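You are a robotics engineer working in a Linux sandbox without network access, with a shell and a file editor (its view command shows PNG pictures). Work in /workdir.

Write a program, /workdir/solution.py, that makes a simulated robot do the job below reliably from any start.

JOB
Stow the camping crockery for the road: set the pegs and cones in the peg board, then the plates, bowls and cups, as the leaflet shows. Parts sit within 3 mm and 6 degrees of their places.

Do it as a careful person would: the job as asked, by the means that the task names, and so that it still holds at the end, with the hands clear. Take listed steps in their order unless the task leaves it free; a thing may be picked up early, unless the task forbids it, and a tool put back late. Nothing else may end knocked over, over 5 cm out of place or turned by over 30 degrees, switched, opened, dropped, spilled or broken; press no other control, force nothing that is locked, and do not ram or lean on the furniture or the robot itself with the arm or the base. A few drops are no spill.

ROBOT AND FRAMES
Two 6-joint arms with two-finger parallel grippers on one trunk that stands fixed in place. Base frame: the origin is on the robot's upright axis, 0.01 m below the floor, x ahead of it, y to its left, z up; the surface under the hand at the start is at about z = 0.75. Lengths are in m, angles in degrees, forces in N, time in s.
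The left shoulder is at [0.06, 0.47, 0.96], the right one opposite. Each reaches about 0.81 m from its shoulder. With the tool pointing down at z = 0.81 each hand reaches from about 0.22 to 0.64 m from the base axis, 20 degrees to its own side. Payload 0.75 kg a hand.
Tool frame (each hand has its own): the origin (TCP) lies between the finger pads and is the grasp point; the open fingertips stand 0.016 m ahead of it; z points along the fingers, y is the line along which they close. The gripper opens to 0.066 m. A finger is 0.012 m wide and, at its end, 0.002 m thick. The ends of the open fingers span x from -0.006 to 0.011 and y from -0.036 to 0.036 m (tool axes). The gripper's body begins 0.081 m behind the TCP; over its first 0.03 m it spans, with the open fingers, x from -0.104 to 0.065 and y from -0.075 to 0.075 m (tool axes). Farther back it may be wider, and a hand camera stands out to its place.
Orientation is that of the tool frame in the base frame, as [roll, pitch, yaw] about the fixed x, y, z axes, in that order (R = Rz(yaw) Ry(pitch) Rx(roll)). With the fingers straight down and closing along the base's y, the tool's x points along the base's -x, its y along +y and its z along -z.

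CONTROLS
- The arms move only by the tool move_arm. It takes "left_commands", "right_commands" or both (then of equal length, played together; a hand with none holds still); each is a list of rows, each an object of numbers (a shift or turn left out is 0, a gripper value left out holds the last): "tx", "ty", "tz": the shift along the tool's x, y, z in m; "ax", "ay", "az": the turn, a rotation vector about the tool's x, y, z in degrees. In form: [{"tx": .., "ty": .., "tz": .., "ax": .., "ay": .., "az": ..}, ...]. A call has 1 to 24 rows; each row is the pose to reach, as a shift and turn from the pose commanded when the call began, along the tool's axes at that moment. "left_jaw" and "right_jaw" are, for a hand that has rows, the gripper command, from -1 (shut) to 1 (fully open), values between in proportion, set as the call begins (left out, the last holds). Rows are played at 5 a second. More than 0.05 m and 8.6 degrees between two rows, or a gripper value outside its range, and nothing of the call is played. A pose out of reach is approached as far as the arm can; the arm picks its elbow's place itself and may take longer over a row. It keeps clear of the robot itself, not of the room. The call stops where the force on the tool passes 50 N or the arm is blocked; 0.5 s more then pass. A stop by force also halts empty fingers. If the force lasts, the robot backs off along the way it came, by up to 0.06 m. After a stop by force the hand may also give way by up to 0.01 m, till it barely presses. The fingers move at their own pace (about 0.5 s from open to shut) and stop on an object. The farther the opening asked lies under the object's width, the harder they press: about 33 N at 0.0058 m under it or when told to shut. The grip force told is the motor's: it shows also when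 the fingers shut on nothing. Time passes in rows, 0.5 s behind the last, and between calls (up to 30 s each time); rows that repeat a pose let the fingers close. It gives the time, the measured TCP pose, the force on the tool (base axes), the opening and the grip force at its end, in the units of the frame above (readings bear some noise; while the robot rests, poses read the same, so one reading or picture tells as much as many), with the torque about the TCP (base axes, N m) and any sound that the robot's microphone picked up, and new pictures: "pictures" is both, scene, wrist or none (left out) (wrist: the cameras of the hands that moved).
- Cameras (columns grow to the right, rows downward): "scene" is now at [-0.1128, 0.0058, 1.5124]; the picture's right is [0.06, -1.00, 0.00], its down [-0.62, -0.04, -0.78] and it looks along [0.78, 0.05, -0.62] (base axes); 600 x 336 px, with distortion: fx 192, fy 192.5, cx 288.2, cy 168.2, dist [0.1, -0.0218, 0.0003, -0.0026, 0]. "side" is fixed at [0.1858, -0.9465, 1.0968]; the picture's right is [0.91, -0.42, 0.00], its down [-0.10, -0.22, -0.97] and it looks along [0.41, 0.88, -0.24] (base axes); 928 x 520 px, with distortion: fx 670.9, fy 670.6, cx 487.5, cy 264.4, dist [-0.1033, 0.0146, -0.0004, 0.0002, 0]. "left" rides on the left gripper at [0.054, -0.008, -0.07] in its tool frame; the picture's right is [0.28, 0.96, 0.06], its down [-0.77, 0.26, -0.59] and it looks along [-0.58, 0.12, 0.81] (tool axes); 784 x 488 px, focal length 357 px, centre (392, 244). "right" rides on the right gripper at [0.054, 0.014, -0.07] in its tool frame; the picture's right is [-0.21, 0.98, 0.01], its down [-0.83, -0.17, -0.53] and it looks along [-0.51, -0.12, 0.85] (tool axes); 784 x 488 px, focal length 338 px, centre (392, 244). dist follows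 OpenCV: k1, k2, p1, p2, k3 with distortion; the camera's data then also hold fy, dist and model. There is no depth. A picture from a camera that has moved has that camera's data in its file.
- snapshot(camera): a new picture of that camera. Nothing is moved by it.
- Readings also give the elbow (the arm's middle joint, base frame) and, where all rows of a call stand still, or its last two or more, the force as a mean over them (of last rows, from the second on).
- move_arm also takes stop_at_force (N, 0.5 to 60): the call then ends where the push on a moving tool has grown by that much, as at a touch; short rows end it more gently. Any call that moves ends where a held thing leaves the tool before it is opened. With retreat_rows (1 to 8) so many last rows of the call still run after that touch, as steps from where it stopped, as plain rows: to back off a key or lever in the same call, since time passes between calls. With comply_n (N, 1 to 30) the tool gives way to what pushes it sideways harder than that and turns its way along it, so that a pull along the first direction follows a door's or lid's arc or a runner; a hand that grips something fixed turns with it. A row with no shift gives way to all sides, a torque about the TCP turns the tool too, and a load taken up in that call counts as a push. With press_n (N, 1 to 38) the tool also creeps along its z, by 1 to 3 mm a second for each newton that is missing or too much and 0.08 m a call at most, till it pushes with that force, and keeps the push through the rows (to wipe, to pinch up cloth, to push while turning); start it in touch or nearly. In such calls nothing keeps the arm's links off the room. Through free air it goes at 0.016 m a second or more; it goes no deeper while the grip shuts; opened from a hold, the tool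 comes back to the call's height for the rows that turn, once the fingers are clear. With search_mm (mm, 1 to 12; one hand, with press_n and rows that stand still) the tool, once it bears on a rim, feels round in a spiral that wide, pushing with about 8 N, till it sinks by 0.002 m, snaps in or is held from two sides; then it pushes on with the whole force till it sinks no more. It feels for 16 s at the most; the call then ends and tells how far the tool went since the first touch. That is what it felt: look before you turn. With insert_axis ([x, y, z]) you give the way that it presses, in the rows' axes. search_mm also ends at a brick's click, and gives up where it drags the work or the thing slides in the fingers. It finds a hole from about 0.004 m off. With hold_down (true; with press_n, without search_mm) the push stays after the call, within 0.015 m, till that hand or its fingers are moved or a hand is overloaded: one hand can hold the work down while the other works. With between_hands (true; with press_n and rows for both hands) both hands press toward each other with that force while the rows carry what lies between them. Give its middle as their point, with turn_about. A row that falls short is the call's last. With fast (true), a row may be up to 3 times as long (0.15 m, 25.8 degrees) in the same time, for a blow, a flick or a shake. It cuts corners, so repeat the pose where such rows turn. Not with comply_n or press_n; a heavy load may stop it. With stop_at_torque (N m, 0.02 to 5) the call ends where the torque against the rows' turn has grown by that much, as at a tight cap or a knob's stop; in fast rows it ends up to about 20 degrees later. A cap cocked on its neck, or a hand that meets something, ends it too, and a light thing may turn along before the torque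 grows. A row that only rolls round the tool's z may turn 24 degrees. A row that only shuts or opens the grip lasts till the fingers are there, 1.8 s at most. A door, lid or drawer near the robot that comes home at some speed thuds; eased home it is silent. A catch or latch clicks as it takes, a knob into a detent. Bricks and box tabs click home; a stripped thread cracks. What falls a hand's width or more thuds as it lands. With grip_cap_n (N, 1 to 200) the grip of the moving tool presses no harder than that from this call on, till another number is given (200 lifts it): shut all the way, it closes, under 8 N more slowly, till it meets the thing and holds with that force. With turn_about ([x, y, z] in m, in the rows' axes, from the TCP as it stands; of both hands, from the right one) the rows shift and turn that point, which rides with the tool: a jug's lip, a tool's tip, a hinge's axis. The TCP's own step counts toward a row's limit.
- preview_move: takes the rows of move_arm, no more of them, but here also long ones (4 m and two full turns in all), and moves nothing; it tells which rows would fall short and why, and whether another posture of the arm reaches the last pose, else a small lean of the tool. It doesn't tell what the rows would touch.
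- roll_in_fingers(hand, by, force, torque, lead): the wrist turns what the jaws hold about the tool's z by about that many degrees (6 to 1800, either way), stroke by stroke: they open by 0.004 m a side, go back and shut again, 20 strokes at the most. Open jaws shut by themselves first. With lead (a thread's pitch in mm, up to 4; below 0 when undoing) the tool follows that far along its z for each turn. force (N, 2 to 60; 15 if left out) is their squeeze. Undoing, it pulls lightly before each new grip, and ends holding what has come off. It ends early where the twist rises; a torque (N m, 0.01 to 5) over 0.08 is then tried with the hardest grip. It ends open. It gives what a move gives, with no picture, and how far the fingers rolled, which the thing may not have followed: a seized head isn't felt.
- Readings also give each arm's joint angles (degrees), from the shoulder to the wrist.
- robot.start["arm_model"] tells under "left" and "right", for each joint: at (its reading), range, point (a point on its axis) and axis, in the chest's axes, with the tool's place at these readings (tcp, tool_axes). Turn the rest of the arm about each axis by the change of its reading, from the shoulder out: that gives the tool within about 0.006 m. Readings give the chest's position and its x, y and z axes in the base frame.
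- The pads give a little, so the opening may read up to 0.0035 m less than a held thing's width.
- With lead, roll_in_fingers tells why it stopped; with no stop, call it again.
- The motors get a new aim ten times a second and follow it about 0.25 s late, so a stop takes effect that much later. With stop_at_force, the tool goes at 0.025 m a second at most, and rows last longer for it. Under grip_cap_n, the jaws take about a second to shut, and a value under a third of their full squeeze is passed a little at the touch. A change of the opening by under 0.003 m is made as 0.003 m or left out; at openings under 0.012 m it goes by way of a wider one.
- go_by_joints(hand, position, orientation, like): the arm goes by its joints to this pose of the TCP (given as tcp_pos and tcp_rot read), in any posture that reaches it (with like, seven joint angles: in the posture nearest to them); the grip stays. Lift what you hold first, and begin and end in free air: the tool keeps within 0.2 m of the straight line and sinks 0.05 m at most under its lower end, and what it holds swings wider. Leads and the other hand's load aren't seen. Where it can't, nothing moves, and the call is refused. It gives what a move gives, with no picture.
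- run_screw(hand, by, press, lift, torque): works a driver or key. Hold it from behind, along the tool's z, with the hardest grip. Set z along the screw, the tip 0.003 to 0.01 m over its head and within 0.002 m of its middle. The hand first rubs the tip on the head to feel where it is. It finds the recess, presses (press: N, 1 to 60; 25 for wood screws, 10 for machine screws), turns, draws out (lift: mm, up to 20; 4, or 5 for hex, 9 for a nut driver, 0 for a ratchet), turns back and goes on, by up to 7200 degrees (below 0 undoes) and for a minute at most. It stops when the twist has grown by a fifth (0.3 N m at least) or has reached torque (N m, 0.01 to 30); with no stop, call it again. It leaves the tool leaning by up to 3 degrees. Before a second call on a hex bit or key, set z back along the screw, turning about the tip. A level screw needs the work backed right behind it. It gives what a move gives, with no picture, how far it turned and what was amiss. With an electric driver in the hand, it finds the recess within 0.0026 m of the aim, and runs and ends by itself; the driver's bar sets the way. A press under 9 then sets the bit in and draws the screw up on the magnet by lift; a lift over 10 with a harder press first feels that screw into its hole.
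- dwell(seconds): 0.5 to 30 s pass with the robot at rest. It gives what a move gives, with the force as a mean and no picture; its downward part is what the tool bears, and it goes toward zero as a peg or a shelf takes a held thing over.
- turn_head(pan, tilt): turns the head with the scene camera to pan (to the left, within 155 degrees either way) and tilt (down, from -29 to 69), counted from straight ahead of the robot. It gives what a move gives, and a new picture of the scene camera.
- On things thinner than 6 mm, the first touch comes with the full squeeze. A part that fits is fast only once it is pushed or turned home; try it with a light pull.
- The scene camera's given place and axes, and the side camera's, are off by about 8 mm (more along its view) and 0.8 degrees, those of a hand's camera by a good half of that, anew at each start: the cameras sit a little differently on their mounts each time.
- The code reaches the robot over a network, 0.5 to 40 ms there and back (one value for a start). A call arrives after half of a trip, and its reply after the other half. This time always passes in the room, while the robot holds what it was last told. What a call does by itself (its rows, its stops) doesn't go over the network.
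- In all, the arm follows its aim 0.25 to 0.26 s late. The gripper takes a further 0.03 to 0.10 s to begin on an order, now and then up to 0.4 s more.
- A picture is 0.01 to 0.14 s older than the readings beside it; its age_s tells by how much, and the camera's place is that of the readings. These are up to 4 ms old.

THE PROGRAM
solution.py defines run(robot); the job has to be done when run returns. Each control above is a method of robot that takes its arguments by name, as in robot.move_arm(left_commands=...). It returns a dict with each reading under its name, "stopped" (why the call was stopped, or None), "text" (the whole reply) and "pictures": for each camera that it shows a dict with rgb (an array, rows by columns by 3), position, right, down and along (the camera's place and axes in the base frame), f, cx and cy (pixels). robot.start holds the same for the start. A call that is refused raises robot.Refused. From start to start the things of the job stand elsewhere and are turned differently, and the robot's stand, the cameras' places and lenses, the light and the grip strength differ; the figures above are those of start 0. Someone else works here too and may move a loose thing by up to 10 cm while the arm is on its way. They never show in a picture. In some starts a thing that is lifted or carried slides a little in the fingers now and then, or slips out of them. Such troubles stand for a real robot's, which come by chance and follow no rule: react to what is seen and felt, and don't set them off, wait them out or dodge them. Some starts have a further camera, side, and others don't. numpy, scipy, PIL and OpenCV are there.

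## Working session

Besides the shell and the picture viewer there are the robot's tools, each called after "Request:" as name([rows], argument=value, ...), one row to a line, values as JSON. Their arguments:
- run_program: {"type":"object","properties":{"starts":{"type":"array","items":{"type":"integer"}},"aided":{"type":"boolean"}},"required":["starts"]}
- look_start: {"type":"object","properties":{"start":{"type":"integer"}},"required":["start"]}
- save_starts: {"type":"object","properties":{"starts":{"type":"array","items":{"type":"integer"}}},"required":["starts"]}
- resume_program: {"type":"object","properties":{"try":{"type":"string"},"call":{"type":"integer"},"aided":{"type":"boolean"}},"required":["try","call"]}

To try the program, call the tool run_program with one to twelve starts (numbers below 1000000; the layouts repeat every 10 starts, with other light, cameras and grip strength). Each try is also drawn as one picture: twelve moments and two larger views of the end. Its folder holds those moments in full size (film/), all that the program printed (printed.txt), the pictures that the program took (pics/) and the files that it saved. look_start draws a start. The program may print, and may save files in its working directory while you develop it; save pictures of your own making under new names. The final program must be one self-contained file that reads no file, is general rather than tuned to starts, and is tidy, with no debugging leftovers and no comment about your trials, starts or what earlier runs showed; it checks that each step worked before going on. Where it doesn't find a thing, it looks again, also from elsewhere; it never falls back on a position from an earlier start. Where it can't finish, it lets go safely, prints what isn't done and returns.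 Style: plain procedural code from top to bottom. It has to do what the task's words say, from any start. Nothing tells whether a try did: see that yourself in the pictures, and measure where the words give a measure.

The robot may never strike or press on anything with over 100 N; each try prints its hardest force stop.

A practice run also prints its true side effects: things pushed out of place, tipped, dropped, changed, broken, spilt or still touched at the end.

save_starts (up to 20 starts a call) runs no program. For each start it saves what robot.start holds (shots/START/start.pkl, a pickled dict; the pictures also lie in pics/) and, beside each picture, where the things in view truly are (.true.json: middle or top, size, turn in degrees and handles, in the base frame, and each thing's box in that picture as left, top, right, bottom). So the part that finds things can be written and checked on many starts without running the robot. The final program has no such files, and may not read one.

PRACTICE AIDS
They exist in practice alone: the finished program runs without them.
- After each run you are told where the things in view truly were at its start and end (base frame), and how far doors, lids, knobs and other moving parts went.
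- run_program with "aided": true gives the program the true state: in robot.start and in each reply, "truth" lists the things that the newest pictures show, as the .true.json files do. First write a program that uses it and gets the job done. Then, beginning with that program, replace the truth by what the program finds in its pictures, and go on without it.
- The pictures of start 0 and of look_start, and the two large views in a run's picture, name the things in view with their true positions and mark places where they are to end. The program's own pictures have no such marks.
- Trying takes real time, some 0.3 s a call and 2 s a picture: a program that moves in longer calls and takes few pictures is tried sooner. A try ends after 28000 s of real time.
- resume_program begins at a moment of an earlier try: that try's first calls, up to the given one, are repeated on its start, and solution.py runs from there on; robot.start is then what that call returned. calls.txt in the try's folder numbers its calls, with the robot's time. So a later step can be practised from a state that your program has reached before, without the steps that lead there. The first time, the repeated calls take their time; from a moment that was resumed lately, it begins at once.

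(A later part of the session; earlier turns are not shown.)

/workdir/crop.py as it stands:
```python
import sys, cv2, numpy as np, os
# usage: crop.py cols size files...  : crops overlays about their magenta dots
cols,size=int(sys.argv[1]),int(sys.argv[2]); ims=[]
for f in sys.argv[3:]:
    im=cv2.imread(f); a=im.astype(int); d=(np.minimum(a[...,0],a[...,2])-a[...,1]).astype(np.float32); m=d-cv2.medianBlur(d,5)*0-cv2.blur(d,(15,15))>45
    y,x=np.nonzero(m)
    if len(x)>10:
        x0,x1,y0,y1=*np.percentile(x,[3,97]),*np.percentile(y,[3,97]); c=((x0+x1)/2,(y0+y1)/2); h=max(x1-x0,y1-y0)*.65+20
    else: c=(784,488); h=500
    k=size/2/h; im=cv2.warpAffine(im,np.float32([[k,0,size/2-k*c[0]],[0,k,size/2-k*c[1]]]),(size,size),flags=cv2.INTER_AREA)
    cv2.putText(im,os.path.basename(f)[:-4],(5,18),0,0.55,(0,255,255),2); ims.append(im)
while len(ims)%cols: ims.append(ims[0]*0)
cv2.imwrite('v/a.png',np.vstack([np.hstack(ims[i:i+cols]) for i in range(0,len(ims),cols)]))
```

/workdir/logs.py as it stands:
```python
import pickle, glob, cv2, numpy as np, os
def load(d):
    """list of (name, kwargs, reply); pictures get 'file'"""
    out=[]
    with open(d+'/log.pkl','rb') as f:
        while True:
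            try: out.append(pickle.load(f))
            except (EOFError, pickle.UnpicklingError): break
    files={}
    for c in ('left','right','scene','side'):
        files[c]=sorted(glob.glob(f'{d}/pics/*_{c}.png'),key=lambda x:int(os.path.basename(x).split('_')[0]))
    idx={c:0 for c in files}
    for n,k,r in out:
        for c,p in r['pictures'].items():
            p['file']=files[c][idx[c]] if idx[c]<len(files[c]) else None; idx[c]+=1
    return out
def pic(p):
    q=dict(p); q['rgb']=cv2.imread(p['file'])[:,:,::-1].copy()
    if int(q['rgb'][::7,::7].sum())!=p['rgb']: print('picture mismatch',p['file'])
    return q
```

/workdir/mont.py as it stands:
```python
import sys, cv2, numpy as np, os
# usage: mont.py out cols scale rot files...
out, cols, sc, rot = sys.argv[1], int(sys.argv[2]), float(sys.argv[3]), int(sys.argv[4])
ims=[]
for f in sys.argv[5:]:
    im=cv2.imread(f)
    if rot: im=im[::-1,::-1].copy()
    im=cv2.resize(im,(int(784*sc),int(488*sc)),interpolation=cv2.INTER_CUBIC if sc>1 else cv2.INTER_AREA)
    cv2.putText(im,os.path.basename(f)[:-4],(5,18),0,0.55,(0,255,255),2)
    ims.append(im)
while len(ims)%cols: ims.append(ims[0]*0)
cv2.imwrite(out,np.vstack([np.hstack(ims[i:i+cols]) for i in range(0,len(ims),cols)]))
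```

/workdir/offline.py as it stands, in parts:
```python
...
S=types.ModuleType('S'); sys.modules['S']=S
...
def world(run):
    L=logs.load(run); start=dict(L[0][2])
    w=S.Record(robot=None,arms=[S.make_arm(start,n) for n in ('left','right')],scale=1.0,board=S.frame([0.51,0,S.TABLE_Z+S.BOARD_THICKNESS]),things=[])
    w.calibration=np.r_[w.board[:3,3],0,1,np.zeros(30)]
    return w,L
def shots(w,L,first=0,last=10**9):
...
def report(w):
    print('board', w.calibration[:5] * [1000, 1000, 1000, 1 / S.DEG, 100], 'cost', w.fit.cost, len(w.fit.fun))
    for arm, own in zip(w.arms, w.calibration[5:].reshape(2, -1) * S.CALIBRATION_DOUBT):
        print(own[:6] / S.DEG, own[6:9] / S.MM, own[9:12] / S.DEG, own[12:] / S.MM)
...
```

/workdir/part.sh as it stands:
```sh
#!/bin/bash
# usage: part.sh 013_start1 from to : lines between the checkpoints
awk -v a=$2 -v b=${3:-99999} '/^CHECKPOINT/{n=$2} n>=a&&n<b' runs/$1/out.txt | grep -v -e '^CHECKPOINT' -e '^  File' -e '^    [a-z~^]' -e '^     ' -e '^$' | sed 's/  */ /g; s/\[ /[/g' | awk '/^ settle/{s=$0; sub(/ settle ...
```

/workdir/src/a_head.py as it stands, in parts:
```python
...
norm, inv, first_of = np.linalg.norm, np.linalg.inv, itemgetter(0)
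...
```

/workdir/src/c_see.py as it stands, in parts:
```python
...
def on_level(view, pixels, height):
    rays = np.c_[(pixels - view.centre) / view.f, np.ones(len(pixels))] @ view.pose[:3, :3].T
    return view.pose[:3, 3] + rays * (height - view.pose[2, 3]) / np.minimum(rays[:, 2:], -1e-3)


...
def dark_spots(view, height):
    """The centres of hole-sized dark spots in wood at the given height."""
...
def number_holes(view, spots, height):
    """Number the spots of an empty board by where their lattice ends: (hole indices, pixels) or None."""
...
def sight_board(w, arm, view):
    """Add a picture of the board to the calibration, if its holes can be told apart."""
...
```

```bash
cd /workdir && python3 crop.py 3 520 runs/013_start9/m0318_l.jpg runs/013_start9/m0318_r.jpg runs/013_start1/m0397_r.jpg runs/013_start1/m0404_r.jpg runs/013_start1/m0404_l.jpg runs/013_start1/m0397_l.jpg; for s in 9 11; do grep -e ' put' -e CARRY runs/013_start$s/out.txt | sed 's/  */ /g; s/cost.*tilt//; s/cpu.*//' | paste - - | cut -c1-170; done
```

```text
CARRY 35 white (2, 3) right direct  48 	 put 58 0.96 0.48 15+0 [ 0.1 -0. 0.1 -0. 0. -0. ] 5+0 [-0.1 0.3 0.4 0.1 0. -0. ]
CARRY 58 white (0, 3) left direct  42 	 put 80 0.95 0.45 3+1 [ 0.1 -0.3 0.3 -0.1 -0. 0. ] 6+1 [-0.2 0.1 0.6 -0. -0.1 -0. ]
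CARRY 80 white (2, 1) left direct  42 	 put 103 0.97 0.50 14+0 [ 0. 0.2 -0.1 0. -0.1 -0. ] 16+0 [ 0.3 0.1 -0. 0. -0. 0.1]
CARRY 103 white (0, 1) left direct  24 	 put 125 0.95 0.49 7+2 [-0.5 0.2 0.5 -0. -0.1 0. ] 10+0 [-0.1 0.1 -0.5 0. -0.1 -0.1]
CARRY 125 white (4, 3) right direct  54 	 put 152 0.97 0.40 12+0 [-0.8 0.2 0.3 0. -0.2 0. ] 6+2 [-0.6 0.4 -1.3 -0. -0.2 -0. ]
CARRY 152 white (3, 2) left relay  30 	 put 174 0.98 0.45 12+0 [-0.7 -0.2 -0.5 0.1 -0.2 0.1] 16+0 [ 1.4 -0.8 -0.9 -0. -0.2 0.2]
CARRY 174 white (3, 2) right direct  18 	 put 197 0.99 0.51 11+0 [-1.8 0.1 0.5 0. -0.2 -0.1] 10+0 [-0.7 -1.2 -1.7 0.1 -0.1 0. ]
CARRY 197 white (5, 2) left relay  30 	 put 220 0.98 0.49 11+0 [-1.8 -0.7 -1. 0.1 -0.2 0. ] 15+0 [ 1.8 -1. -1.7 -0. -0.1 0.2]
CARRY 220 white (5, 2) right direct  12 	 put 245 0.97 0.44 10+0 [-2.6 0.1 -0.6 0. -0.1 -0.1] 8+0 [-0.7 -1.7 -1.9 0. 0. -0. ]
CARRY 245 white (4, 1) left relay  30 	 put 266 0.99 0.45 11+0 [-2.9 -0.8 -1.1 0.1 -0. -0.1] 13+0 [ 0.7 -1.3 -2.1 0. 0. 0.1]
CARRY 266 white (4, 1) right direct  18 	 put 289 0.98 0.50 13+0 [-3.9 -0.2 -0.7 0. 0. -0.2] 10+0 [-1.1 -1.9 -2.8 0.2 0.1 -0.1]
CARRY 289 grey (1, 0) right direct  24 	 put(w, carry)
 File "solution.py", line 1194, in put	
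CARRY 35 white (2, 3) left direct  54 	 put 61 0.98 0.55 3+0 [ 0.2 0.2 0.4 -0.1 0.1 0. ] 11+0 [-0.1 0.1 0. -0. 0.1 0. ]
CARRY 61 white (0, 3) left direct  36 	 put 82 0.93 0.42 2+1 [ 0.2 -0.4 -0.1 -0.1 0. -0.1] 4+1 [ 1.1 0. 0.8 0.1 0.3 -0.2]
CARRY 82 white (2, 1) left direct  30 	 put 107 0.99 0.40 13+0 [-0.8 -0.5 -1. 0.1 0.2 -0.1] 14+0 [ 0.4 -0.2 -0.5 0. 0.2 -0.1]
CARRY 107 white (0, 1) left direct  12 	 put 127 0.94 0.11 7+1 [-0.5 -1. -1.4 -0. 0.2 -0.2] 9+0 [ 1.4 -0.3 -1. 0.1 0.3 -0.2]
CARRY 127 white (4, 3) right direct  60 	 put 166 0.97 0.45 8+0 [-0.5 -0.3 -1.1 0.1 0.3 -0.1] 0+2 [ 1.3 0.4 -0.5 0. 0.3 0.1]
CARRY 166 white (3, 2) left direct  42 	 put 203 0.98 0.46 6+2 [-2.7 -0.5 -0.4 0. 0.3 -0.4] 11+0 [-2. -0.7 -2.8 0.1 0.5 -0.5]
CARRY 203 white (5, 2) left relay  18 	 put 238 1.00 0.19 11+0 [-5.6 -0.4 -0.7 0.1 0.5 -0.6] 14+0 [-1.9 -1.3 -4.5 0.2 0.6 -0.4]
CARRY 238 white (5, 2) right direct  12 	 put 266 0.96 0.12 6+2 [-2.4 0.2 -1.3 0.1 -0. -0.5] 2+2 [-0.5 -1.1 -2.3 0.2 0.1 -0.5]
CARRY 266 white (4, 1) left direct  48 	 put 293 0.98 0.49 3+2 [-1.6 -0.4 1.1 0.1 -0.3 -0.2] 9+0 [-2.4 -0.8 -2.3 0.1 0.3 -0.5]
CARRY 293 grey (1, 0) right direct  24 	 put(w, carry)
 File "solution.py", line 1194, in put	
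```

View /workdir/v/a.png

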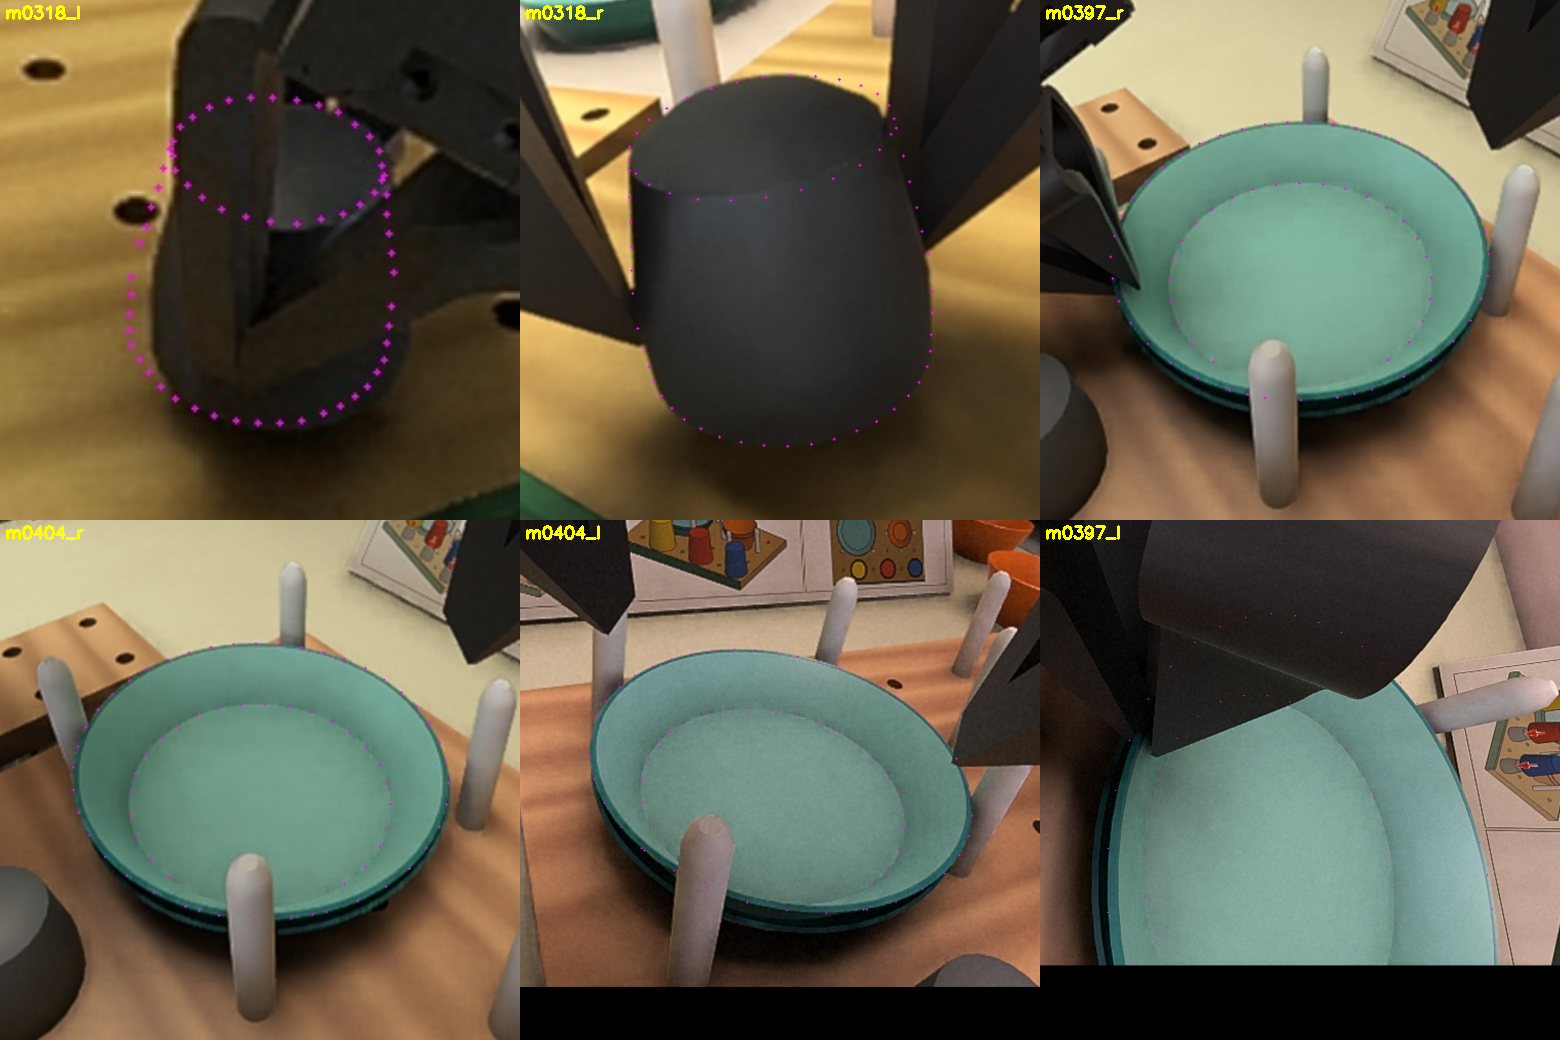

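```bash
cd /workdir && cat > an20.py <<'E'
import pickle,glob,numpy as np,sys
np.set_printoptions(suppress=True,precision=2,linewidth=200)
def load(d):
    o=[]
    with open(d+'/moves.pkl','rb') as f:
        while True:
            try:o.append(pickle.load(f))
            except EOFError: return o
D=180/np.pi
if __name__=='__main__':
  for d in sys.argv[1:]:
    M=load(d)
    for name in ('left','right'):
        R=[m for m in M if m[2]==name and m[10] and np.abs(m[4][-1]-m[3]).max()*D<6]
        miss=np.array([(m[5]-m[4][-1])*D for m in R]); way=np.array([m[7] for m in R]); flip=np.array([abs(m[7]-m[6])>.5 for m in R]); step=np.array([(m[4][-1]-m[3])*D for m in R])
        mm=np.array([np.linalg.norm(m[11][:2],axis=0)*1000/D for m in R]).mean(0)
        print(d,name,len(R),'lag',R[-1][8]*D,'mm/deg',mm)
        for lab,sel in (('flip small',flip&(abs(step)<.3)),('flip big',flip&(abs(step)>=.3)),('same small',~flip&(abs(step)<.3)),('same big',~flip&(abs(step)>=.3))):
            o=np.where(sel,miss*np.sign(way),np.nan); print('  %-10s over'%lab,np.nanmedian(o,0),'spread',1.48*np.nanmedian(abs(o-np.nanmedian(o,0)),0))
E
python3 an20.py runs/013_start19 runs/013_start17 2>/dev/null; python3 - <<'E'
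import sys; sys.path.insert(0,'/workdir')
from an20 import *
for m in load('/workdir/runs/013_start1'):
    if 385<m[0]<402 and m[2]=='left': print(m[0],len(m[4]),'step',(m[4][-1]-m[3])*D,'miss',(m[5]-m[4][-1])*D,'lead',(m[9]-m[5])*D,'mm',m[11][:3]@(m[5]-m[4][-1])*1000)
import logs
L=logs.load('/workdir/runs/013_start1')
for i in (395,398,399): r=L[i][2]; print(r['left_tcp_pos'],r['left_finger_gap'],r['left_wrist_force'])
E
```

```text
runs/013_start19 left 41 lag [-0.11 -1.37 -0.05  0.35 -0.42  0.09  0.14  1.07  0.38  0.18  0.17  0.12] mm/deg [10.78  2.61  5.27  2.    3.03  0.  ]
  flip small over [-0.05 -0.1  -0.06 -0.1  -0.1  -0.02] spread [0.05 0.07 0.37 0.15 0.2  0.22]
  flip big   over [-0.03 -0.37 -0.29  0.04 -0.01 -0.06] spread [0.   0.07 0.31 0.25 0.36 0.28]
  same small over [-0.01  0.01 -0.02 -0.18 -0.01  0.01] spread [0.05 0.05 0.12 0.23 0.09 0.14]
  same big   over [-0.12  0.1  -0.11 -0.26  0.07 -0.01] spread [0.05 0.19 0.2  0.23 0.25 0.13]
runs/013_start19 right 81 lag [ 0.14 -1.31 -0.38 -0.4  -0.22 -0.    0.14  1.04  0.42  0.17  0.26  0.21] mm/deg [9.37 2.45 6.07 2.08 3.26 0.  ]
  flip small over [-0.04 -0.    0.02 -0.    0.08  0.09] spread [0.07 0.16 0.18 0.19 0.22 0.39]
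  flip big   over [-0.04  0.01 -0.18 -0.21 -0.09 -0.13] spread [0.14 0.14 0.28 0.54 0.25 0.36]
  same small over [-0.03 -0.02  0.02 -0.06  0.07 -0.03] spread [0.05 0.1  0.15 0.16 0.14 0.16]
  same big   over [  nan  0.05 -0.17 -0.2  -0.04 -0.17] spread [ nan 0.27 0.37 0.27 0.33 0.35]
runs/013_start17 left 39 lag [-0.2  -1.2  -0.54  0.1  -0.11  0.04  0.16  1.03  0.36  0.12  0.21  0.09] mm/deg [10.63  2.48  5.18  2.16  3.19  0.  ]
  flip small over [-0.03 -0.01  0.04 -0.07  0.02  0.04] spread [0.03 0.07 0.1  0.1  0.19 0.56]
  flip big   over [ 0.02  0.14  0.01  0.12  0.13 -0.03] spread [0.   0.06 0.26 0.62 0.13 0.5 ]
  same small over [-0.01 -0.    0.02 -0.08  0.2  -0.02] spread [0.04 0.05 0.08 0.27 0.24 0.18]
  same big   over [-0.08  0.06 -0.11  0.01 -0.11  0.09] spread [0.13 0.1  0.35 0.22 0.2  0.16]
runs/013_start17 right 52 lag [-0.16 -0.94 -0.44 -0.13 -0.34 -0.03  0.13  1.    0.41  0.17  0.24  0.13] mm/deg [10.45  2.47  5.5   1.99  2.87  0.  ]
  flip small over [-0.02 -0.08 -0.1  -0.08  0.02 -0.04] spread [0.04 0.09 0.13 0.09 0.14 0.24]
  flip big   over [ 0.02 -0.39 -0.3  -0.18 -0.14 -0.2 ] spread [0.01 0.34 0.13 0.28 0.3  0.19]
  same small over [-0.02 -0.04 -0.15 -0.   -0.07  0.02] spread [0.04 0.05 0.09 0.19 0.09 0.37]
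  same big   over [  nan -0.25 -0.13 -0.04 -0.11 -0.19] spread [ nan 0.32 0.26 0.63 0.19 0.53]
387 6 step [-0.5   2.47  3.05 -1.49 -7.4   1.98] miss [-0.    0.09 -0.08  0.31  0.29 -0.39] lead [-0.19 -0.42 -0.04  0.03 -0.45  0.33] mm [-0.65  0.23 -0.98]
388 1 step [ 0.   -0.09  0.08 -0.3  -0.29  0.38] miss [-0.05 -0.06  0.48 -0.28 -0.44  0.34] lead [-0.13 -2.   -0.61  0.59  0.25 -0.36] mm [-0.38  1.3  -1.6 ]
389 2 step [ 0.05  0.06 -0.48  0.28  0.44 -0.33] miss [ 0.14 -0.08  0.39 -0.64 -0.2   0.83] lead [-0.14 -0.26 -1.22  1.28  0.42 -1.19] mm [-1.21  0.55 -1.09]
390 1 step [-0.14  0.08 -0.4   0.64  0.2  -0.82] miss [ 0.13  0.06  0.18 -0.67 -0.15  0.91] lead [-0.32 -0.42 -1.05  1.37  0.36 -1.34] mm [-0.53  0.09 -1.19]
391 7 step [-0.14  1.92  0.61 -0.77 -2.49  0.74] miss [ 0.07  0.18 -0.11  0.23  0.2   0.02] lead [-0.27 -0.57 -0.02  0.16 -0.37 -0.11] mm [-0.92 -0.33 -1.6 ]
392 6 step [-0.07  1.71  0.58 -1.72 -2.45  1.65] miss [-0.01  0.1  -0.04  0.44  0.08 -0.33] lead [-0.19 -0.48 -0.09 -0.06 -0.24  0.23] mm [-0.56 -0.08 -1.01]
393 4 step [ 0.01  1.07  0.22 -1.42 -1.34  1.4 ] miss [ 0.    0.    0.05  0.49  0.02 -0.3 ] lead [-0.14 -0.39 -0.18 -0.1  -0.18  0.21] mm [-0.84 -0.09 -0.56]
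394 2 step [-0.    0.56  0.01 -0.97 -0.6   0.83] miss [ 0.01 -0.07 -0.02  0.51  0.   -0.31] lead [-0.15 -0.32 -0.11 -0.12 -0.17  0.22] mm [-0.43 -0.63  0.64]
398 7 step [ 0.84 -7.78  5.93  0.52  1.98 -0.04] miss [ 0.07  0.15 -0.24 -0.3   0.29  0.36] lead [-0.07 -2.16  0.11  1.05 -0.08 -0.84] mm [ 0.23 -0.24 -0.41]
400 22 step [  -8.8    -3.95   -6.81   30.91   13.32 -147.01] miss [-0.    0.03 -0.18  0.33  0.1   0.03] lead [-0.2  -2.09 -0.64  0.45  0.06 -0.5 ] mm [ 0.05 -1.    0.91]
[0.4824, 0.0703, 0.8094] 0.0022 [0.2, -0.7, 3.5]
[0.4829, 0.0704, 0.8096] 0.0118 [-3.8, 3.8, 3.7]
[0.462, 0.0819, 0.8472] 0.0122 [7.9, -8.1, -5.3]
```

```bash
cd /workdir && python3 - <<'E'
import sys; sys.path.insert(0,'/workdir')
from an20 import *
for m in load('/workdir/runs/013_start7'):
    if 389<m[0]<402: print(m[0],m[2],len(m[4]),'from',m[3]*D,'to',m[4][-1]*D,'got',m[5]*D)
import logs
L=logs.load('/workdir/runs/013_start7')
for i in range(392,400):
    r=L[i][2]
    if 'left_tcp_pos' in r: print(i,r['left_tcp_pos'],r['left_joint angles'],len(L[i][1].get('left_commands',[])))
print([[round(v,2) for v in r.values()] for r in L[399][1]['left_commands'][:24:3]])
E
n=$(grep CHECKPOINT runs/013_start17/out.txt | tail -2 | head -1| cut -d' ' -f2); ./part.sh 013_start17 $n | head -12; ls runs/013_start3/pics | tr '\n' ' '; python3 mont.py v/a.png 3 0.72 0 runs/013_start17/m0577_*.jpg $(ls runs/013_start17/film/* | tail -1); python3 mont.py v/b.png 3 0.72 1 $(ls runs/013_start3/pics/*left.png | sed -n 2,7p); python3 -c "
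import cv2,numpy as np; cv2.imwrite('v/a.png',np.vstack([cv2.imread('v/a.png'),cv2.imread('v/b.png')]))"
```

```text
390 right 13 from [40.24 27.26 99.57 -0.03 41.78  0.7 ] to [40.21 16.19 94.88 -0.13 57.54  0.82] got [40.   16.08 95.22 -0.31 57.53  1.  ]
391 right 16 from [40.   16.08 95.22 -0.31 57.53  1.  ] to [ -0.26 -18.16 114.64  -0.5   84.63   1.24] got [ -0.44 -17.91 114.42  -0.49  84.68   1.13]
393 left 16 from [ 53.96  50.99  50.55 -25.69  39.07  71.61] to [21.82 42.71 50.62 -2.38 73.94  0.2 ] got [ 78.68  44.81  82.15 -68.1   24.89  89.61]
395 left 29 from [ 78.68  44.81  82.15 -68.1   24.89  89.61] to [  7.64  38.58  63.14  14.25  64.39 -55.15] got [ 19.13  40.76  90.87  43.34  37.5  -79.88]
399 left 13 from [  30.42   43.99   95.3    84.08   32.41 -119.72] to [  27.1    29.06  101.84   70.63   36.34 -106.17] got [  27.     27.83  101.58   70.09   37.08 -105.3 ]
400 right 4 from [ -0.49 -17.96 114.44  -0.48  84.69   1.11] to [ -0.26 -18.16 114.64  -0.5   84.63   1.24] got [ -0.39 -17.95 114.43  -0.49  84.58   1.  ]
401 left 16 from [  27.     27.83  101.58   70.09   37.08 -105.3 ] to [21.82 42.71 50.62 -2.38 73.94  0.2 ] got [22.   42.12 51.79 -2.4  73.7   0.61]
392 [0.5116, -0.0584, 0.9008] [54.1, 50.7, 0.0, 51.1, -26.2, 38.8, 72.1] 0
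393 [0.5124, -0.0589, 0.9006] [54.0, 51.0, 0.0, 50.6, -25.7, 39.1, 71.6] 1
394 [0.2581, -0.1221, 0.8167] [78.7, 44.8, 0.0, 82.2, -68.1, 24.9, 89.6] 24
396 [0.2602, -0.1211, 0.8164] [78.5, 44.8, 0.0, 82.2, -68.3, 24.8, 89.6] 24
397 [0.5285, 0.2191, 0.7777] [19.1, 40.7, 0.0, 90.9, 43.3, 37.5, -79.9] 16
399 [0.4788, 0.1005, 0.7721] [30.4, 44.0, 0.0, 95.3, 84.1, 32.4, -119.7] 24
[[-0.0, -0.03, 0.03, 2.13, -2.31, 1.15], [-0.01, -0.13, 0.11, 8.51, -9.26, 4.6], [-0.02, -0.16, 0.12, 10.46, -11.71, 5.78], [-0.02, -0.16, 0.13, 11.7, -10.03, 4.88], [-0.03, -0.17, 0.13, 11.33, -3.96, -3.98], [-0.05, -0.17, 0.12, 5.23, 3.87, -18.82], [-0.06, -0.16, 0.12, -1.84, 6.9, -29.83], [-0.08, -0.15, 0.11, -10.44, 6.62, -41.37]]

CARRY 513 red (1, 0) right direct cost 0.1 from [481.7 -338.5 737.9] tilt 30 cpu 0.0
 before grip 516 [-0.8 0.2 -0.5 -0.1 0.2 0. ] 0.94 0.56s[0.1 0.5 0.8]
 shut 518 [54.] 13.1 [1.8 0.9 1.4 0.1 -0.5 -0. ]
 held 526 [2.1 1. -0.3 0. 0.4 0. ] 0.93 0.61 3+7 [-1.8 -0.9 -1.5 0. 0.1 -0.1] 0+4 [0.4 -0.6 -0.2 0.2 0.1 -0.1] [54.]
 at [-72.1 -99. 74.3] lean 0.7 [-inf]s[-72. -98.6 59. ]s[0.8 2.3 4.4]s[0.8 2.1 4.3]s[0.7 2. 4.3] d[3.1] [4.3 4.9] [16.9] d[3.1] [4.4 5. ] [16.] d[3.1] [4.4 4.9] [15.8]
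 held 535 [-0.2 1. -10.2 1.2 8.4 -0.4] 0.40 0.11 3+6 [-1.8 -0.9 -1.6 -0. 0.1 -0.1] 0+0 [-0. 0. 0. -0. -0. 0.] [52.9]
 at [-3. -5.7 25.2] lean 7.0 [-inf]s[-1.1 -1.8 9.7]s[1.7 1.5 8.4]s[2.1 2.3 8.2]s[2.4 2.8 8.2] d[3.1] [2.4 3.7] [9.] d[3.1] [2.5 3.6] [8.8] d[3.1] [2.4 3.4] [8.8]
 held 544 [3.1 0.4 -1.2 -1.3 11.8 1.9] 0.28 0.00 3+4 [-1.7 -0.7 -1.5 0. 0. -0.1] 0+0 [0. 0. 0. 0. 0. -0.] [51.4]
 at [-6.9 -5.6 10.4] lean 11.0 [-inf]s[-1.9 -0.9 6.7]s[0. 1.5 3.2]s[0.9 2.2 2.8]s[0.8 2.2 2.8] d[-1.] [1.9 2.9] [4.2] d[-1.] [1.3 0.9] [0.2]
 held 552 [11.4 0.2 6.9 -0.1 13.2 -0.1] 0.33 0.00 2+2 [-1.2 -0.5 -1.9 0. -0.1 -0.1] 0+0 [0. 0. 0. 0. 0. -0.] [49.2]
 at [-6.2 -10. -9.1] lean 12.9 [-inf]s[-1.7 -3.3 -13.1]s[-2.4 -4.4 -12.4]s[-1.1 -3.9 -11.1]s[-1.5 -2.8 -8.1] d[-1.] [-0.8 -3.3] [-6.4]
000_left.json 000_left.png 000_right.json 000_right.png 000_scene.json 000_scene.png 000_side.json 000_side.png 004_left.json 004_left.png 006_left.json 006_left.png 009_left.json 009_left.png 011_left.json 011_left.png 014_left.json 014_left.png 016_left.json 016_left.png 019_left.json 019_left.png 021_left.json 021_left.png 
```

View /workdir/v/a.png

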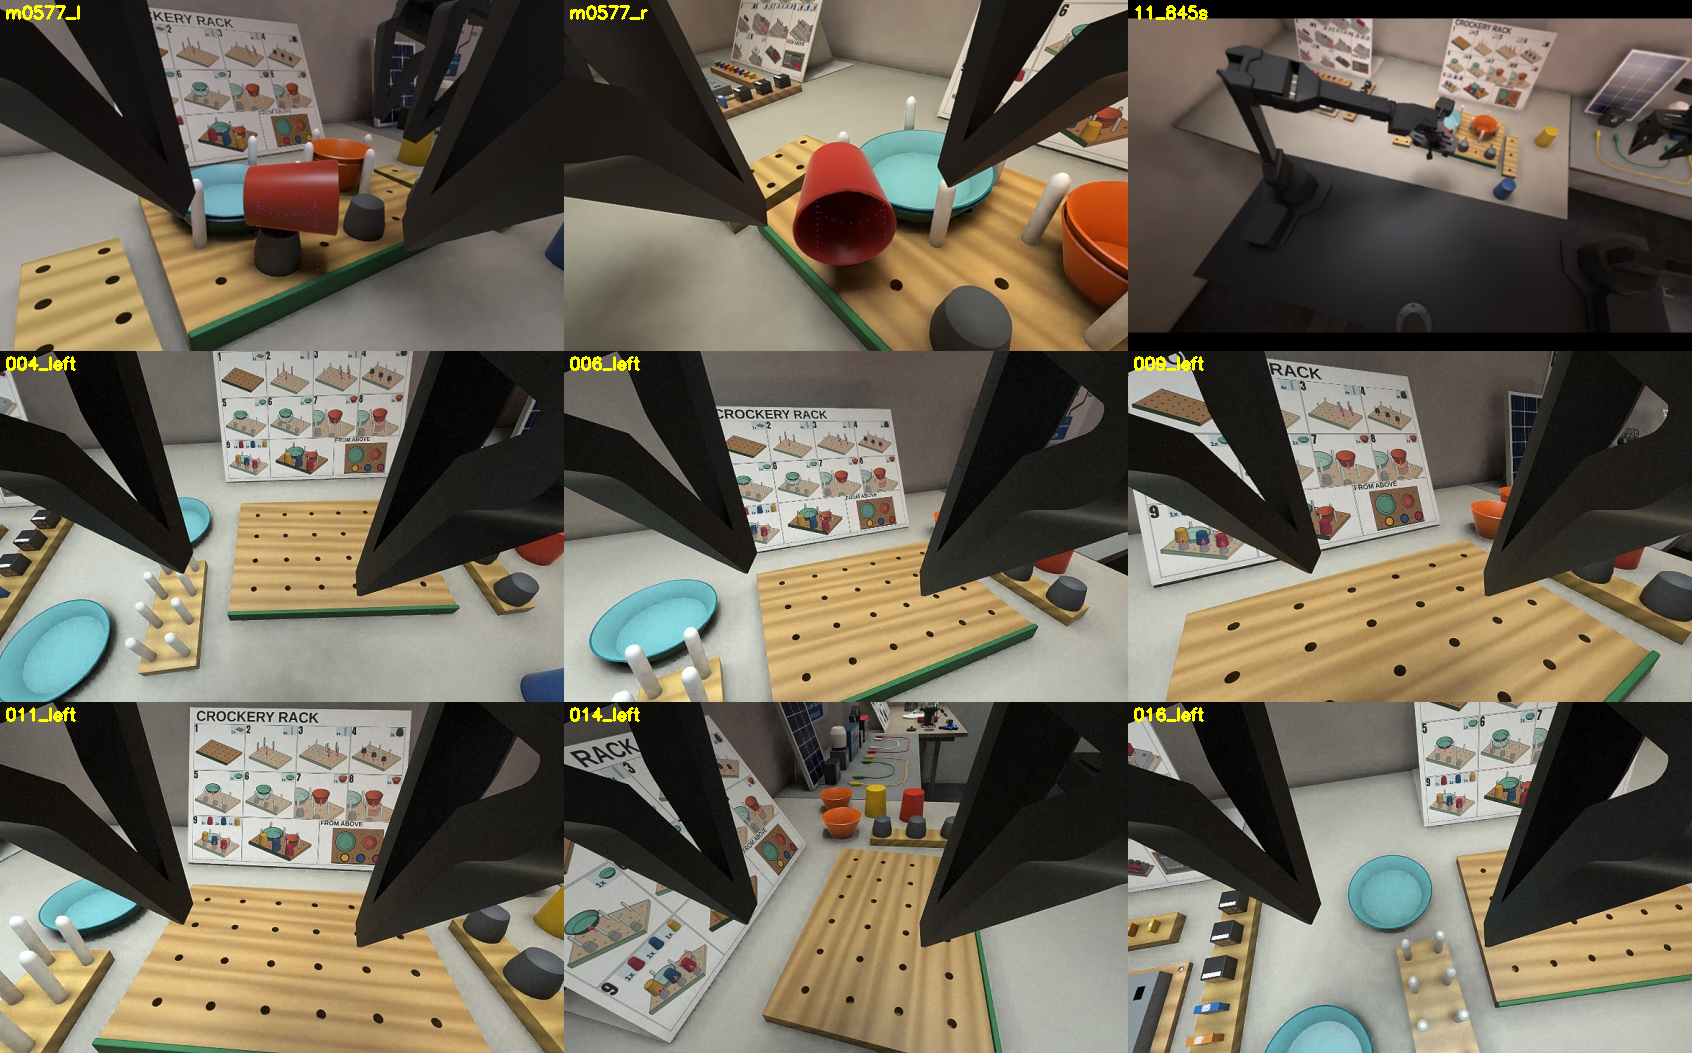

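```bash
cd /workdir && cat > an21.py <<'E'
from offline import *
from an20 import load,D
L=logs.load('/workdir/runs/013_start7')
for i in (394,396): print(L[i][2]['text'][:330].replace('\n',' | ')); print([[round(v,2) for v in r.values()] for r in L[i][1]['left_commands'][:24:4]])
for m in load('/workdir/runs/013_start7'):
    if m[0]==393: print(m[4][:8]*D)
w,L=world('runs/013_start3')
for v in shots(w,L,1,12):
    sp=S.dark_spots(v,w.board[2,3]); p=S.on_level(v,sp,w.board[2,3])[:,:2]
    d=np.linalg.norm(p[:,None]-p,axis=2)+np.eye(len(p)); m=S.number_holes(v,sp,w.board[2,3]); print(v.n,len(sp),np.sort(d.min(1))[[0,len(p)//2,-1]]*1000,m and len(m[0]))
E
python3 an21.py
```

```text
time_s: 583.1 | left_tcp_pos: [0.2581, -0.1221, 0.8167] | left_tcp_rot: [-178.9, 47.9, 134.6] | left_wrist_force: [-0.7, -4.6, 0.3] | left_moment: [0.08, -0.09, 0.25] | left_finger_gap: 0.0659 | left_gripper_force: 0.1 | left_joint angles: [78.7, 44.8, 0.0, 82.2, -68.1, 24.9, 89.6] | left_elbow: [0.1102, 0.221, 1.1309] | left hand out of reach, a
[[0.04, -0.01, -0.01, 2.06, 0.13, 7.52], [0.22, -0.04, -0.06, 10.28, 0.67, 37.59], [0.36, -0.07, -0.12, 18.25, 0.78, 59.41], [0.29, -0.08, -0.11, 10.59, -1.71, 64.93], [0.14, -0.08, -0.11, -5.04, 1.81, 77.33], [0.04, -0.06, -0.13, -12.25, 11.96, 87.21]]
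time_s: 584.1 | left_tcp_pos: [0.2602, -0.1211, 0.8164] | left_tcp_rot: [-179.0, 47.9, 134.6] | left_wrist_force: [0.3, -4.3, -0.1] | left_moment: [0.1, -0.07, 0.27] | left_finger_gap: 0.0659 | left_gripper_force: 0.1 | left_joint angles: [78.5, 44.8, 0.0, 82.2, -68.3, 24.8, 89.6] | left_elbow: [0.1111, 0.2219, 1.1309] | left hand out of reach, a
[[0.02, -0.04, 0.0, 1.38, -2.88, 1.54], [0.08, -0.2, 0.02, 6.88, -14.4, 7.71], [0.15, -0.37, 0.03, 12.39, -25.93, 13.87], [0.2, -0.49, 0.04, 16.51, -34.58, 18.49], [0.19, -0.49, 0.0, 16.88, -35.12, 18.19], [0.15, -0.44, 0.01, 10.47, -34.07, 17.82]]
[[ 53.96  50.99  50.55 -25.69  39.07  71.61]
 [ 53.56  50.88  50.55 -25.39  39.5   70.72]
 [ 52.37  50.58  50.55 -24.53  40.79  68.08]
 [ 50.46  50.08  50.56 -23.14  42.87  63.82]
 [ 47.91  49.43  50.56 -21.3   45.63  58.17]
 [ 44.86  48.64  50.57 -19.09  48.94  51.4 ]
 [ 41.47  47.77  50.58 -16.63  52.62  43.85]
 [ 37.89  46.85  50.59 -14.04  56.5   35.91]]
3 17 [ 50.84  51.15 154.93] 16
5 19 [51.16 51.23 51.34] 19
7 17 [50.99 51.17 51.3 ] 17
9 21 [51.17 51.24 51.34] 21
11 20 [50.22 50.42 50.65] 20
```

```bash
cd /workdir && cat > an21.py <<'E'
from offline import *
import re,collections
C=collections.defaultdict(list)
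for d in sorted(glob.glob('runs/01[13]*')):
    L=logs.load(d)
    for i,(n,k,r) in enumerate(L):
        for l in r.get('text','').split('\n'):
            if not re.match(r'(time_s|left_|right_|chest|head)',l) and i: C[re.sub(r'[-\d.]+','#',l)[:100]].append((d[5:],i,l))
for k,v in C.items(): print(len(v),[x[:2] for x in v[:8]],v[0][2][:400])
E
python3 an21.py; head -3 runs/013_start3/out.txt; python3 - <<'E'
import os; os.chdir('/workdir'); import sys; sys.path.insert(0,'.')
from offline import *
w,L=world('runs/013_start3'); w.board[1,3]=-.01; w.calibration[1]=-.01
for v in shots(w,L,1,5): S.sight_board(w,v.arm,v); report(w)
E
```

```text
1323 [('011_start1', 1), ('011_start1', 19), ('011_start1', 21), ('011_start1', 23), ('011_start1', 25), ('011_start1', 27), ('011_start1', 29), ('011_start1', 31)] right joints allow a turn about the tool's z of: [170.0, -170.0]
1724 [('011_start1', 2), ('011_start1', 4), ('011_start1', 6), ('011_start1', 8), ('011_start1', 10), ('011_start1', 12), ('011_start1', 14), ('011_start1', 16)] left joints allow a turn about the tool's z of: [210.0, -130.0]
1237 [('011_start1', 3), ('011_start1', 5), ('011_start1', 7), ('011_start1', 9), ('011_start1', 11), ('011_start1', 13), ('011_start1', 15), ('011_start1', 17)] taken
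5 [('013_start11', 301), ('013_start7', 273), ('013_start7', 275), ('013_start7', 277), ('013_start7', 278)] left hand out of reach, approached as far as the arm can: row 4 (row 4: the arm can't take that pose from this posture; short by 0.025 m and 0.0 degrees)
16 [('013_start11', 314), ('013_start11', 316), ('013_start11', 325), ('013_start11', 331), ('013_start11', 332), ('013_start11', 334), ('013_start11', 341), ('013_start11', 343)] right hand out of reach, approached as far as the arm can: row 2 (row 2: the arm would meet the other arm; short by 0.004 m and 0.0 degrees)
38 [('013_start7', 285), ('013_start7', 286), ('013_start7', 287), ('013_start7', 288), ('013_start7', 289), ('013_start7', 290), ('013_start7', 291), ('013_start7', 292)] left hand out of reach, approached as far as the arm can: row 3 (row 3: joint 2 at its end (1 is at the shoulder); short by 0.016 m and 0.0 degrees)
7 [('013_start7', 319), ('013_start7', 324), ('013_start7', 350), ('013_start7', 372), ('013_start7', 388), ('013_start7', 394), ('013_start7', 396)] left hand out of reach, approached as far as the arm can: row 3 (row 3: the arm would meet the robot's body; short by 0.037 m and 4.0 degrees)
72 [('013_start7', 399), ('013_start7', 400), ('013_start7', 401), ('013_start7', 402), ('013_start7', 404), ('013_start7', 406), ('013_start7', 408), ('013_start7', 409)] stops so far: 1, the hardest at 54 N
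1 [('013_start7', 399)] stopped in row 6 (left hand): the force on the tool passed its limit at 54 N (the readings are from after the stop); the commanded pose is now the measured one
sight left 17 16 misfit 0.09 off [-33.6  -28.73 -62.31   0.2   -0.05   0.23]
no match left 16
no match left 11
sight left 17 16 misfit 0.09 off [-33.6  -28.73 -62.31   0.2   -0.05   0.23]
board [592.62  22.37 764.52   0.14  98.88] cost 19.052100430356656 38
[-0.08  0.   -0.05 -0.02  0.04 -0.06] [-1.07 23.78  0.07] [-0.1  -0.    0.13] [ 2.14 -0.55  1.56]
[ 0. -0.  0.  0. -0.  0.] [0. 0. 0.] [-0. -0. -0.] [-0.  0.  0.]
no match left 16
board [592.62  22.37 764.52   0.14  98.88] cost 19.052100430356656 38
[-0.08  0.   -0.05 -0.02  0.04 -0.06] [-1.07 23.78  0.07] [-0.1  -0.    0.13] [ 2.14 -0.55  1.56]
[ 0. -0.  0.  0. -0.  0.] [0. 0. 0.] [-0. -0. -0.] [-0.  0.  0.]
```

```bash
cd /workdir && cat > an21.py <<'E'
from offline import *
from an20 import load,D
for d,a,b in (('runs/013_start7',272,280),('runs/013_start11',299,304)):
    L=logs.load(d)
    for i in range(a,b):
        n,k,r=L[i]
        if 'left_commands' in k: print(i,len(k['left_commands']),r['left_tcp_pos'],r['left_joint angles'],[l[50:] for l in r['text'].split('\n') if 'reach' in l])
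    for m in load(d):
        if a-2<m[0]<b-1: print(m[0],m[2],len(m[4]),'from',(m[3]*D).round(),'to',(m[4][-1]*D).round(),'got',(m[5]*D).round())
        if m[0] in (272,300): print((m[4][:9]*D).round())
E
python3 an21.py
```

```text
272 9 [0.3813, 0.0075, 0.8622] [55.7, 27.8, 0.0, 103.7, -40.1, 2.1, 32.7] []
273 9 [0.371, 0.0239, 0.866] [55.2, 24.7, 0.0, 108.4, -49.5, 0.3, 41.0] ["rm can: row 3 (row 3: the arm can't take that pose from this posture; short by 0.009 m and 1.0 degrees)"]
274 11 [0.3625, 0.0413, 0.871] [54.5, 21.4, 0.0, 112.4, 64.1, 0.9, -74.0] []
275 11 [0.3691, 0.0318, 0.8788] [54.5, 21.9, 0.0, 110.4, 66.5, 0.8, -76.3] ["rm can: row 1 (row 1: the arm can't take that pose from this posture; short by 0.019 m and 0.0 degrees)"]
276 11 [0.3725, 0.02, 0.8756] [55.2, 24.0, 0.0, 108.1, -26.3, -0.3, 17.1] []
277 11 [0.3729, 0.0188, 0.8769] [55.2, 24.0, 0.0, 107.9, -28.5, -0.4, 19.2] ["rm can: row 1 (row 1: the arm can't take that pose from this posture; short by 0.039 m and 0.0 degrees)"]
278 11 [0.38, 0.0097, 0.8842] [55.1, 24.7, 0.0, 105.7, -30.6, -0.3, 21.0] ["rm can: row 1 (row 1: the arm can't take that pose from this posture; short by 0.029 m and 0.0 degrees)"]
279 11 [0.3895, -0.001, 0.8797] [55.0, 27.3, 0.0, 102.2, 21.6, 0.6, -31.6] []
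271 left 9 from [ 56.  50.  66. -12.  17.   4.] to [ 56.  28. 104. -57.   2.  50.] got [ 56.  28. 104. -40.   2.  33.]
272 left 9 from [ 56.  28. 104. -40.   2.  33.] to [ 56.   9. 131.  15.  -7. -22.] got [ 55.  25. 108. -49.   0.  41.]
[[ 56.  27. 104. -41.   2.  33.]
 [ 56.  26. 106. -44.   1.  36.]
 [ 55.  23. 111. -43.  -1.  34.]
 [ 55.  19. 117. -30.  -3.  20.]
 [ 55.  15. 122. -13.  -5.   4.]
 [ 55.  12. 127.   1.  -6.  -9.]
 [ 55.  10. 130.   9.  -7. -17.]
 [ 56.   9. 131.  13.  -7. -21.]
 [ 56.   9. 131.  15.  -7. -22.]]
273 left 9 from [ 55.  25. 108. -49.   0.  41.] to [ 55.   5. 135.   5.  -7. -14.] got [ 54.  21. 112.  64.   1. -74.]
274 left 9 from [ 54.  21. 112.  64.   1. -74.] to [ 54.   1. 138. -16.  -6.   6.] got [ 55.  22. 110.  66.   1. -76.]
275 left 9 from [ 55.  22. 110.  66.   1. -76.] to [ 55.   2. 136. -15.  -6.   5.] got [ 55.  24. 108. -26.  -0.  17.]
276 left 9 from [ 55.  24. 108. -26.  -0.  17.] to [ 55.   4. 135.  -0.  -7.  -9.] got [ 55.  24. 108. -28.  -0.  19.]
277 left 9 from [ 55.  24. 108. -28.  -0.  19.] to [ 55.   4. 134.  -1.  -7.  -9.] got [ 55.  25. 106. -31.  -0.  21.]
278 left 9 from [ 55.  25. 106. -31.  -0.  21.] to [ 55.   5. 132.  -0.  -7.  -9.] got [ 55.  27. 102.  22.   1. -32.]
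[[ 55.  69.  28.   5.  31. -14.]
 [ 55.  65.  35.   6.  27. -14.]
 [ 55.  58.  49.   8.  21. -17.]
 [ 55.  52.  61.  11.  15. -20.]
 [ 55.  46.  71.  16.  11. -25.]
 [ 55.  41.  80.  22.   7. -31.]
 [ 55.  39.  83.  28.   6. -37.]
 [ 55.  38.  85.  32.   5. -41.]
 [ 55.  38.  85.  34.   5. -43.]]
300 9 [0.3875, -0.003, 0.8755] [55.3, 27.9, 0.0, 101.2, -0.8, 2.3, 3.5] []
301 9 [0.3724, 0.021, 0.8791] [55.2, 23.4, 0.0, 108.3, -1.6, 0.2, 4.0] ["rm can: row 4 (row 4: the arm can't take that pose from this posture; short by 0.025 m and 0.0 degrees)"]
302 10 [0.3576, 0.047, 0.883] [54.9, 18.8, 0.0, 115.0, 6.0, -1.5, -3.7] []
303 10 [0.3411, 0.0708, 0.8877] [54.7, 14.1, 0.0, 121.4, -2.3, -3.0, 4.5] []
[[30. 36. 99.  4. -4.  0.]]
298 right 6 from [ 22.  31. 105.  -1.  18.   0.] to [ 22.  28. 105.  -1.  22.   0.] got [ 22.  28. 105.  -1.  22.   0.]
299 left 9 from [55. 50. 63.  1. 19.  2.] to [ 55.  28. 101.  -6.   3.   8.] got [ 55.  28. 101.  -1.   2.   4.]
300 left 9 from [ 55.  28. 101.  -1.   2.   4.] to [ 55.   8. 129.   4.  -6.  -1.] got [ 55.  23. 108.  -2.   0.   4.]
[[ 55.  27. 102.  -1.   2.   4.]
 [ 55.  26. 104.  -1.   1.   4.]
 [ 55.  23. 109.  -1.  -0.   4.]
 [ 55.  19. 114.  -0.  -2.   3.]
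 [ 55.  15. 120.   1.  -4.   1.]
 [ 55.  11. 125.   3.  -5.   0.]
 [ 55.   9. 128.   3.  -6.  -1.]
 [ 55.   9. 129.   4.  -6.  -1.]
 [ 55.   8. 129.   4.  -6.  -1.]]
301 left 9 from [ 55.  23. 108.  -2.   0.   4.] to [ 55.   4. 135.   3.  -6.  -0.] got [ 55.  19. 115.   6.  -1.  -4.]
302 left 9 from [ 55.  19. 115.   6.  -1.  -4.] to [ 55.  -2. 140.   4.  -6.  -1.] got [ 55.  14. 121.  -2.  -3.   5.]
```

```bash
cd /workdir && cat > an21.py <<'E'
from offline import *
from an20 import load,D
for d in sorted(glob.glob('runs/013*')):
    L=logs.load(d); o=[]
    for m in load(d):
        j=np.r_[m[3][4],m[4][:,4]]*D
        if j.min()<1.5 and j.max()>-1.5 and not (d.endswith('t7') and m[0]>273):
            bad=any('reach' in L[i][2]['text'] for i in range(m[0]+1,m[1]+1)); k=abs(j).argmin()
            o.append('%s%.0f>%.0f(%.1f,j4=%.0f,miss%.0f)'%('BAD'*bad,j[0],j[-1],j[k],np.r_[m[3][3],m[4][:,3]][k]*D,(m[5]-m[4][-1])[3]*D))
    print(d[9:],*o)
print(np.array(L[0][2]['arm_model']['left']['range']).T)
E
python3 an21.py
```

```text
start1 83>-32(-3.2,j4=3,miss-0) -29>16(1.4,j4=4,miss1) 6>1(0.7,j4=3,miss0) 1>5(0.6,j4=4,miss0) 44>0(0.1,j4=3,miss1) -0>-2(-0.2,j4=3,miss-8) -2>2(-0.3,j4=-2,miss-2) 1>40(1.2,j4=-2,miss-0) 44>-4(0.3,j4=3,miss-3) -4>-0(-0.5,j4=8,miss1) -1>27(-0.1,j4=8,miss-1) 1>-7(0.4,j4=-4,miss-1) -7>33(-3.1,j4=6,miss0) 19>-0(-0.0,j4=10,miss5) -0>-6(-0.0,j4=15,miss-1) -6>-1(-1.2,j4=-2,miss4) -1>38(0.4,j4=1,miss-0)
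start11 83>-32(-3.3,j4=3,miss-1) -28>17(-2.2,j4=4,miss-1) 41>-2(-1.0,j4=-2,miss-3) -2>5(-0.5,j4=-5,miss3) 8>-17(0.8,j4=-1,miss0) 42>-2(0.3,j4=3,miss-6) -4>-0(-0.3,j4=11,miss9) -0>40(0.2,j4=20,miss-0) -27>34(-2.0,j4=5,miss-0) 43>-4(0.3,j4=3,miss1) -3>0(0.1,j4=8,miss0) -0>27(-0.0,j4=8,miss1) BAD2>-6(-0.3,j4=-1,miss-6) 0>-6(-0.0,j4=-2,miss3) -1>-6(-1.5,j4=6,miss-6) -4>17(-1.0,j4=-5,miss1)
start12 1>1(0.9,j4=2,miss1) 1>-4(0.2,j4=3,miss0) 8>0(0.3,j4=1,miss3) 0>6(0.3,j4=4,miss-1) -3>37(-0.8,j4=-4,miss0) 47>-3(-1.4,j4=-2,miss-4) -3>4(0.5,j4=-6,miss2) 6>-13(-0.7,j4=-2,miss0) -2>0(0.0,j4=-6,miss-1) 0>-24(0.0,j4=-7,miss-0) -33>34(0.3,j4=-3,miss-0) 36>-13(-2.3,j4=0,miss1) -11>26(0.6,j4=1,miss-0) 17>0(0.4,j4=-4,miss-1) 0>-9(0.0,j4=-5,miss-0) -8>25(3.5,j4=-3,miss-0) 30>-5(0.8,j4=-5,miss-2) -6>66(0.4,j4=-1,miss-0)
start17 82>-24(2.6,j4=-1,miss-1) -23>23(0.3,j4=-0,miss-0) 53>-6(-0.8,j4=-2,miss-0) -5>37(0.5,j4=2,miss-0) 53>-9(-1.4,j4=-2,miss1) -6>21(0.1,j4=-1,miss-1) 13>-3(-0.8,j4=0,miss-3) -10>42(-0.7,j4=-3,miss0) 28>-1(0.0,j4=0,miss4) -1>-6(-1.0,j4=4,miss0) -1>35(0.2,j4=-10,miss-0) 5>-15(1.4,j4=-14,miss-0) -33>56(-1.4,j4=2,miss-0)
start19 57>-17(0.5,j4=2,miss-1) -15>21(0.8,j4=1,miss-0) 10>-2(-0.9,j4=1,miss-2) -4>0(0.1,j4=-1,miss-4) -0>27(-0.1,j4=-6,miss-0)
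start3
start7 82>-24(2.5,j4=-2,miss0) -22>23(1.1,j4=-2,miss-1) 31>-11(-0.2,j4=-2,miss-1) -3>-1(-1.1,j4=-9,miss5) -1>-21(-0.2,j4=-4,miss-0) 33>-1(0.2,j4=-2,miss2) -0>-2(-0.4,j4=-0,miss-1) -2>2(-0.2,j4=-2,miss-1) -30>38(4.0,j4=4,miss-0) 54>-9(-1.8,j4=-2,miss0) -6>21(-0.2,j4=0,miss-0) BAD2>-7(-1.0,j4=-43,miss-65) 0>-7(0.0,j4=-50,miss59)
start9 55>-5(-1.7,j4=1,miss-1) -3>33(1.2,j4=6,miss-0) 27>-2(-0.8,j4=1,miss-0) -4>-0(-0.0,j4=6,miss-2) -0>26(-0.0,j4=4,miss-0) 14>-7(-1.0,j4=0,miss-2) -12>35(-2.2,j4=8,miss-1)
[[-175. -104.    0.    2. -175. -105. -175.]
 [ 175.   70.    0.  178.  175.  126.  175.]]
```

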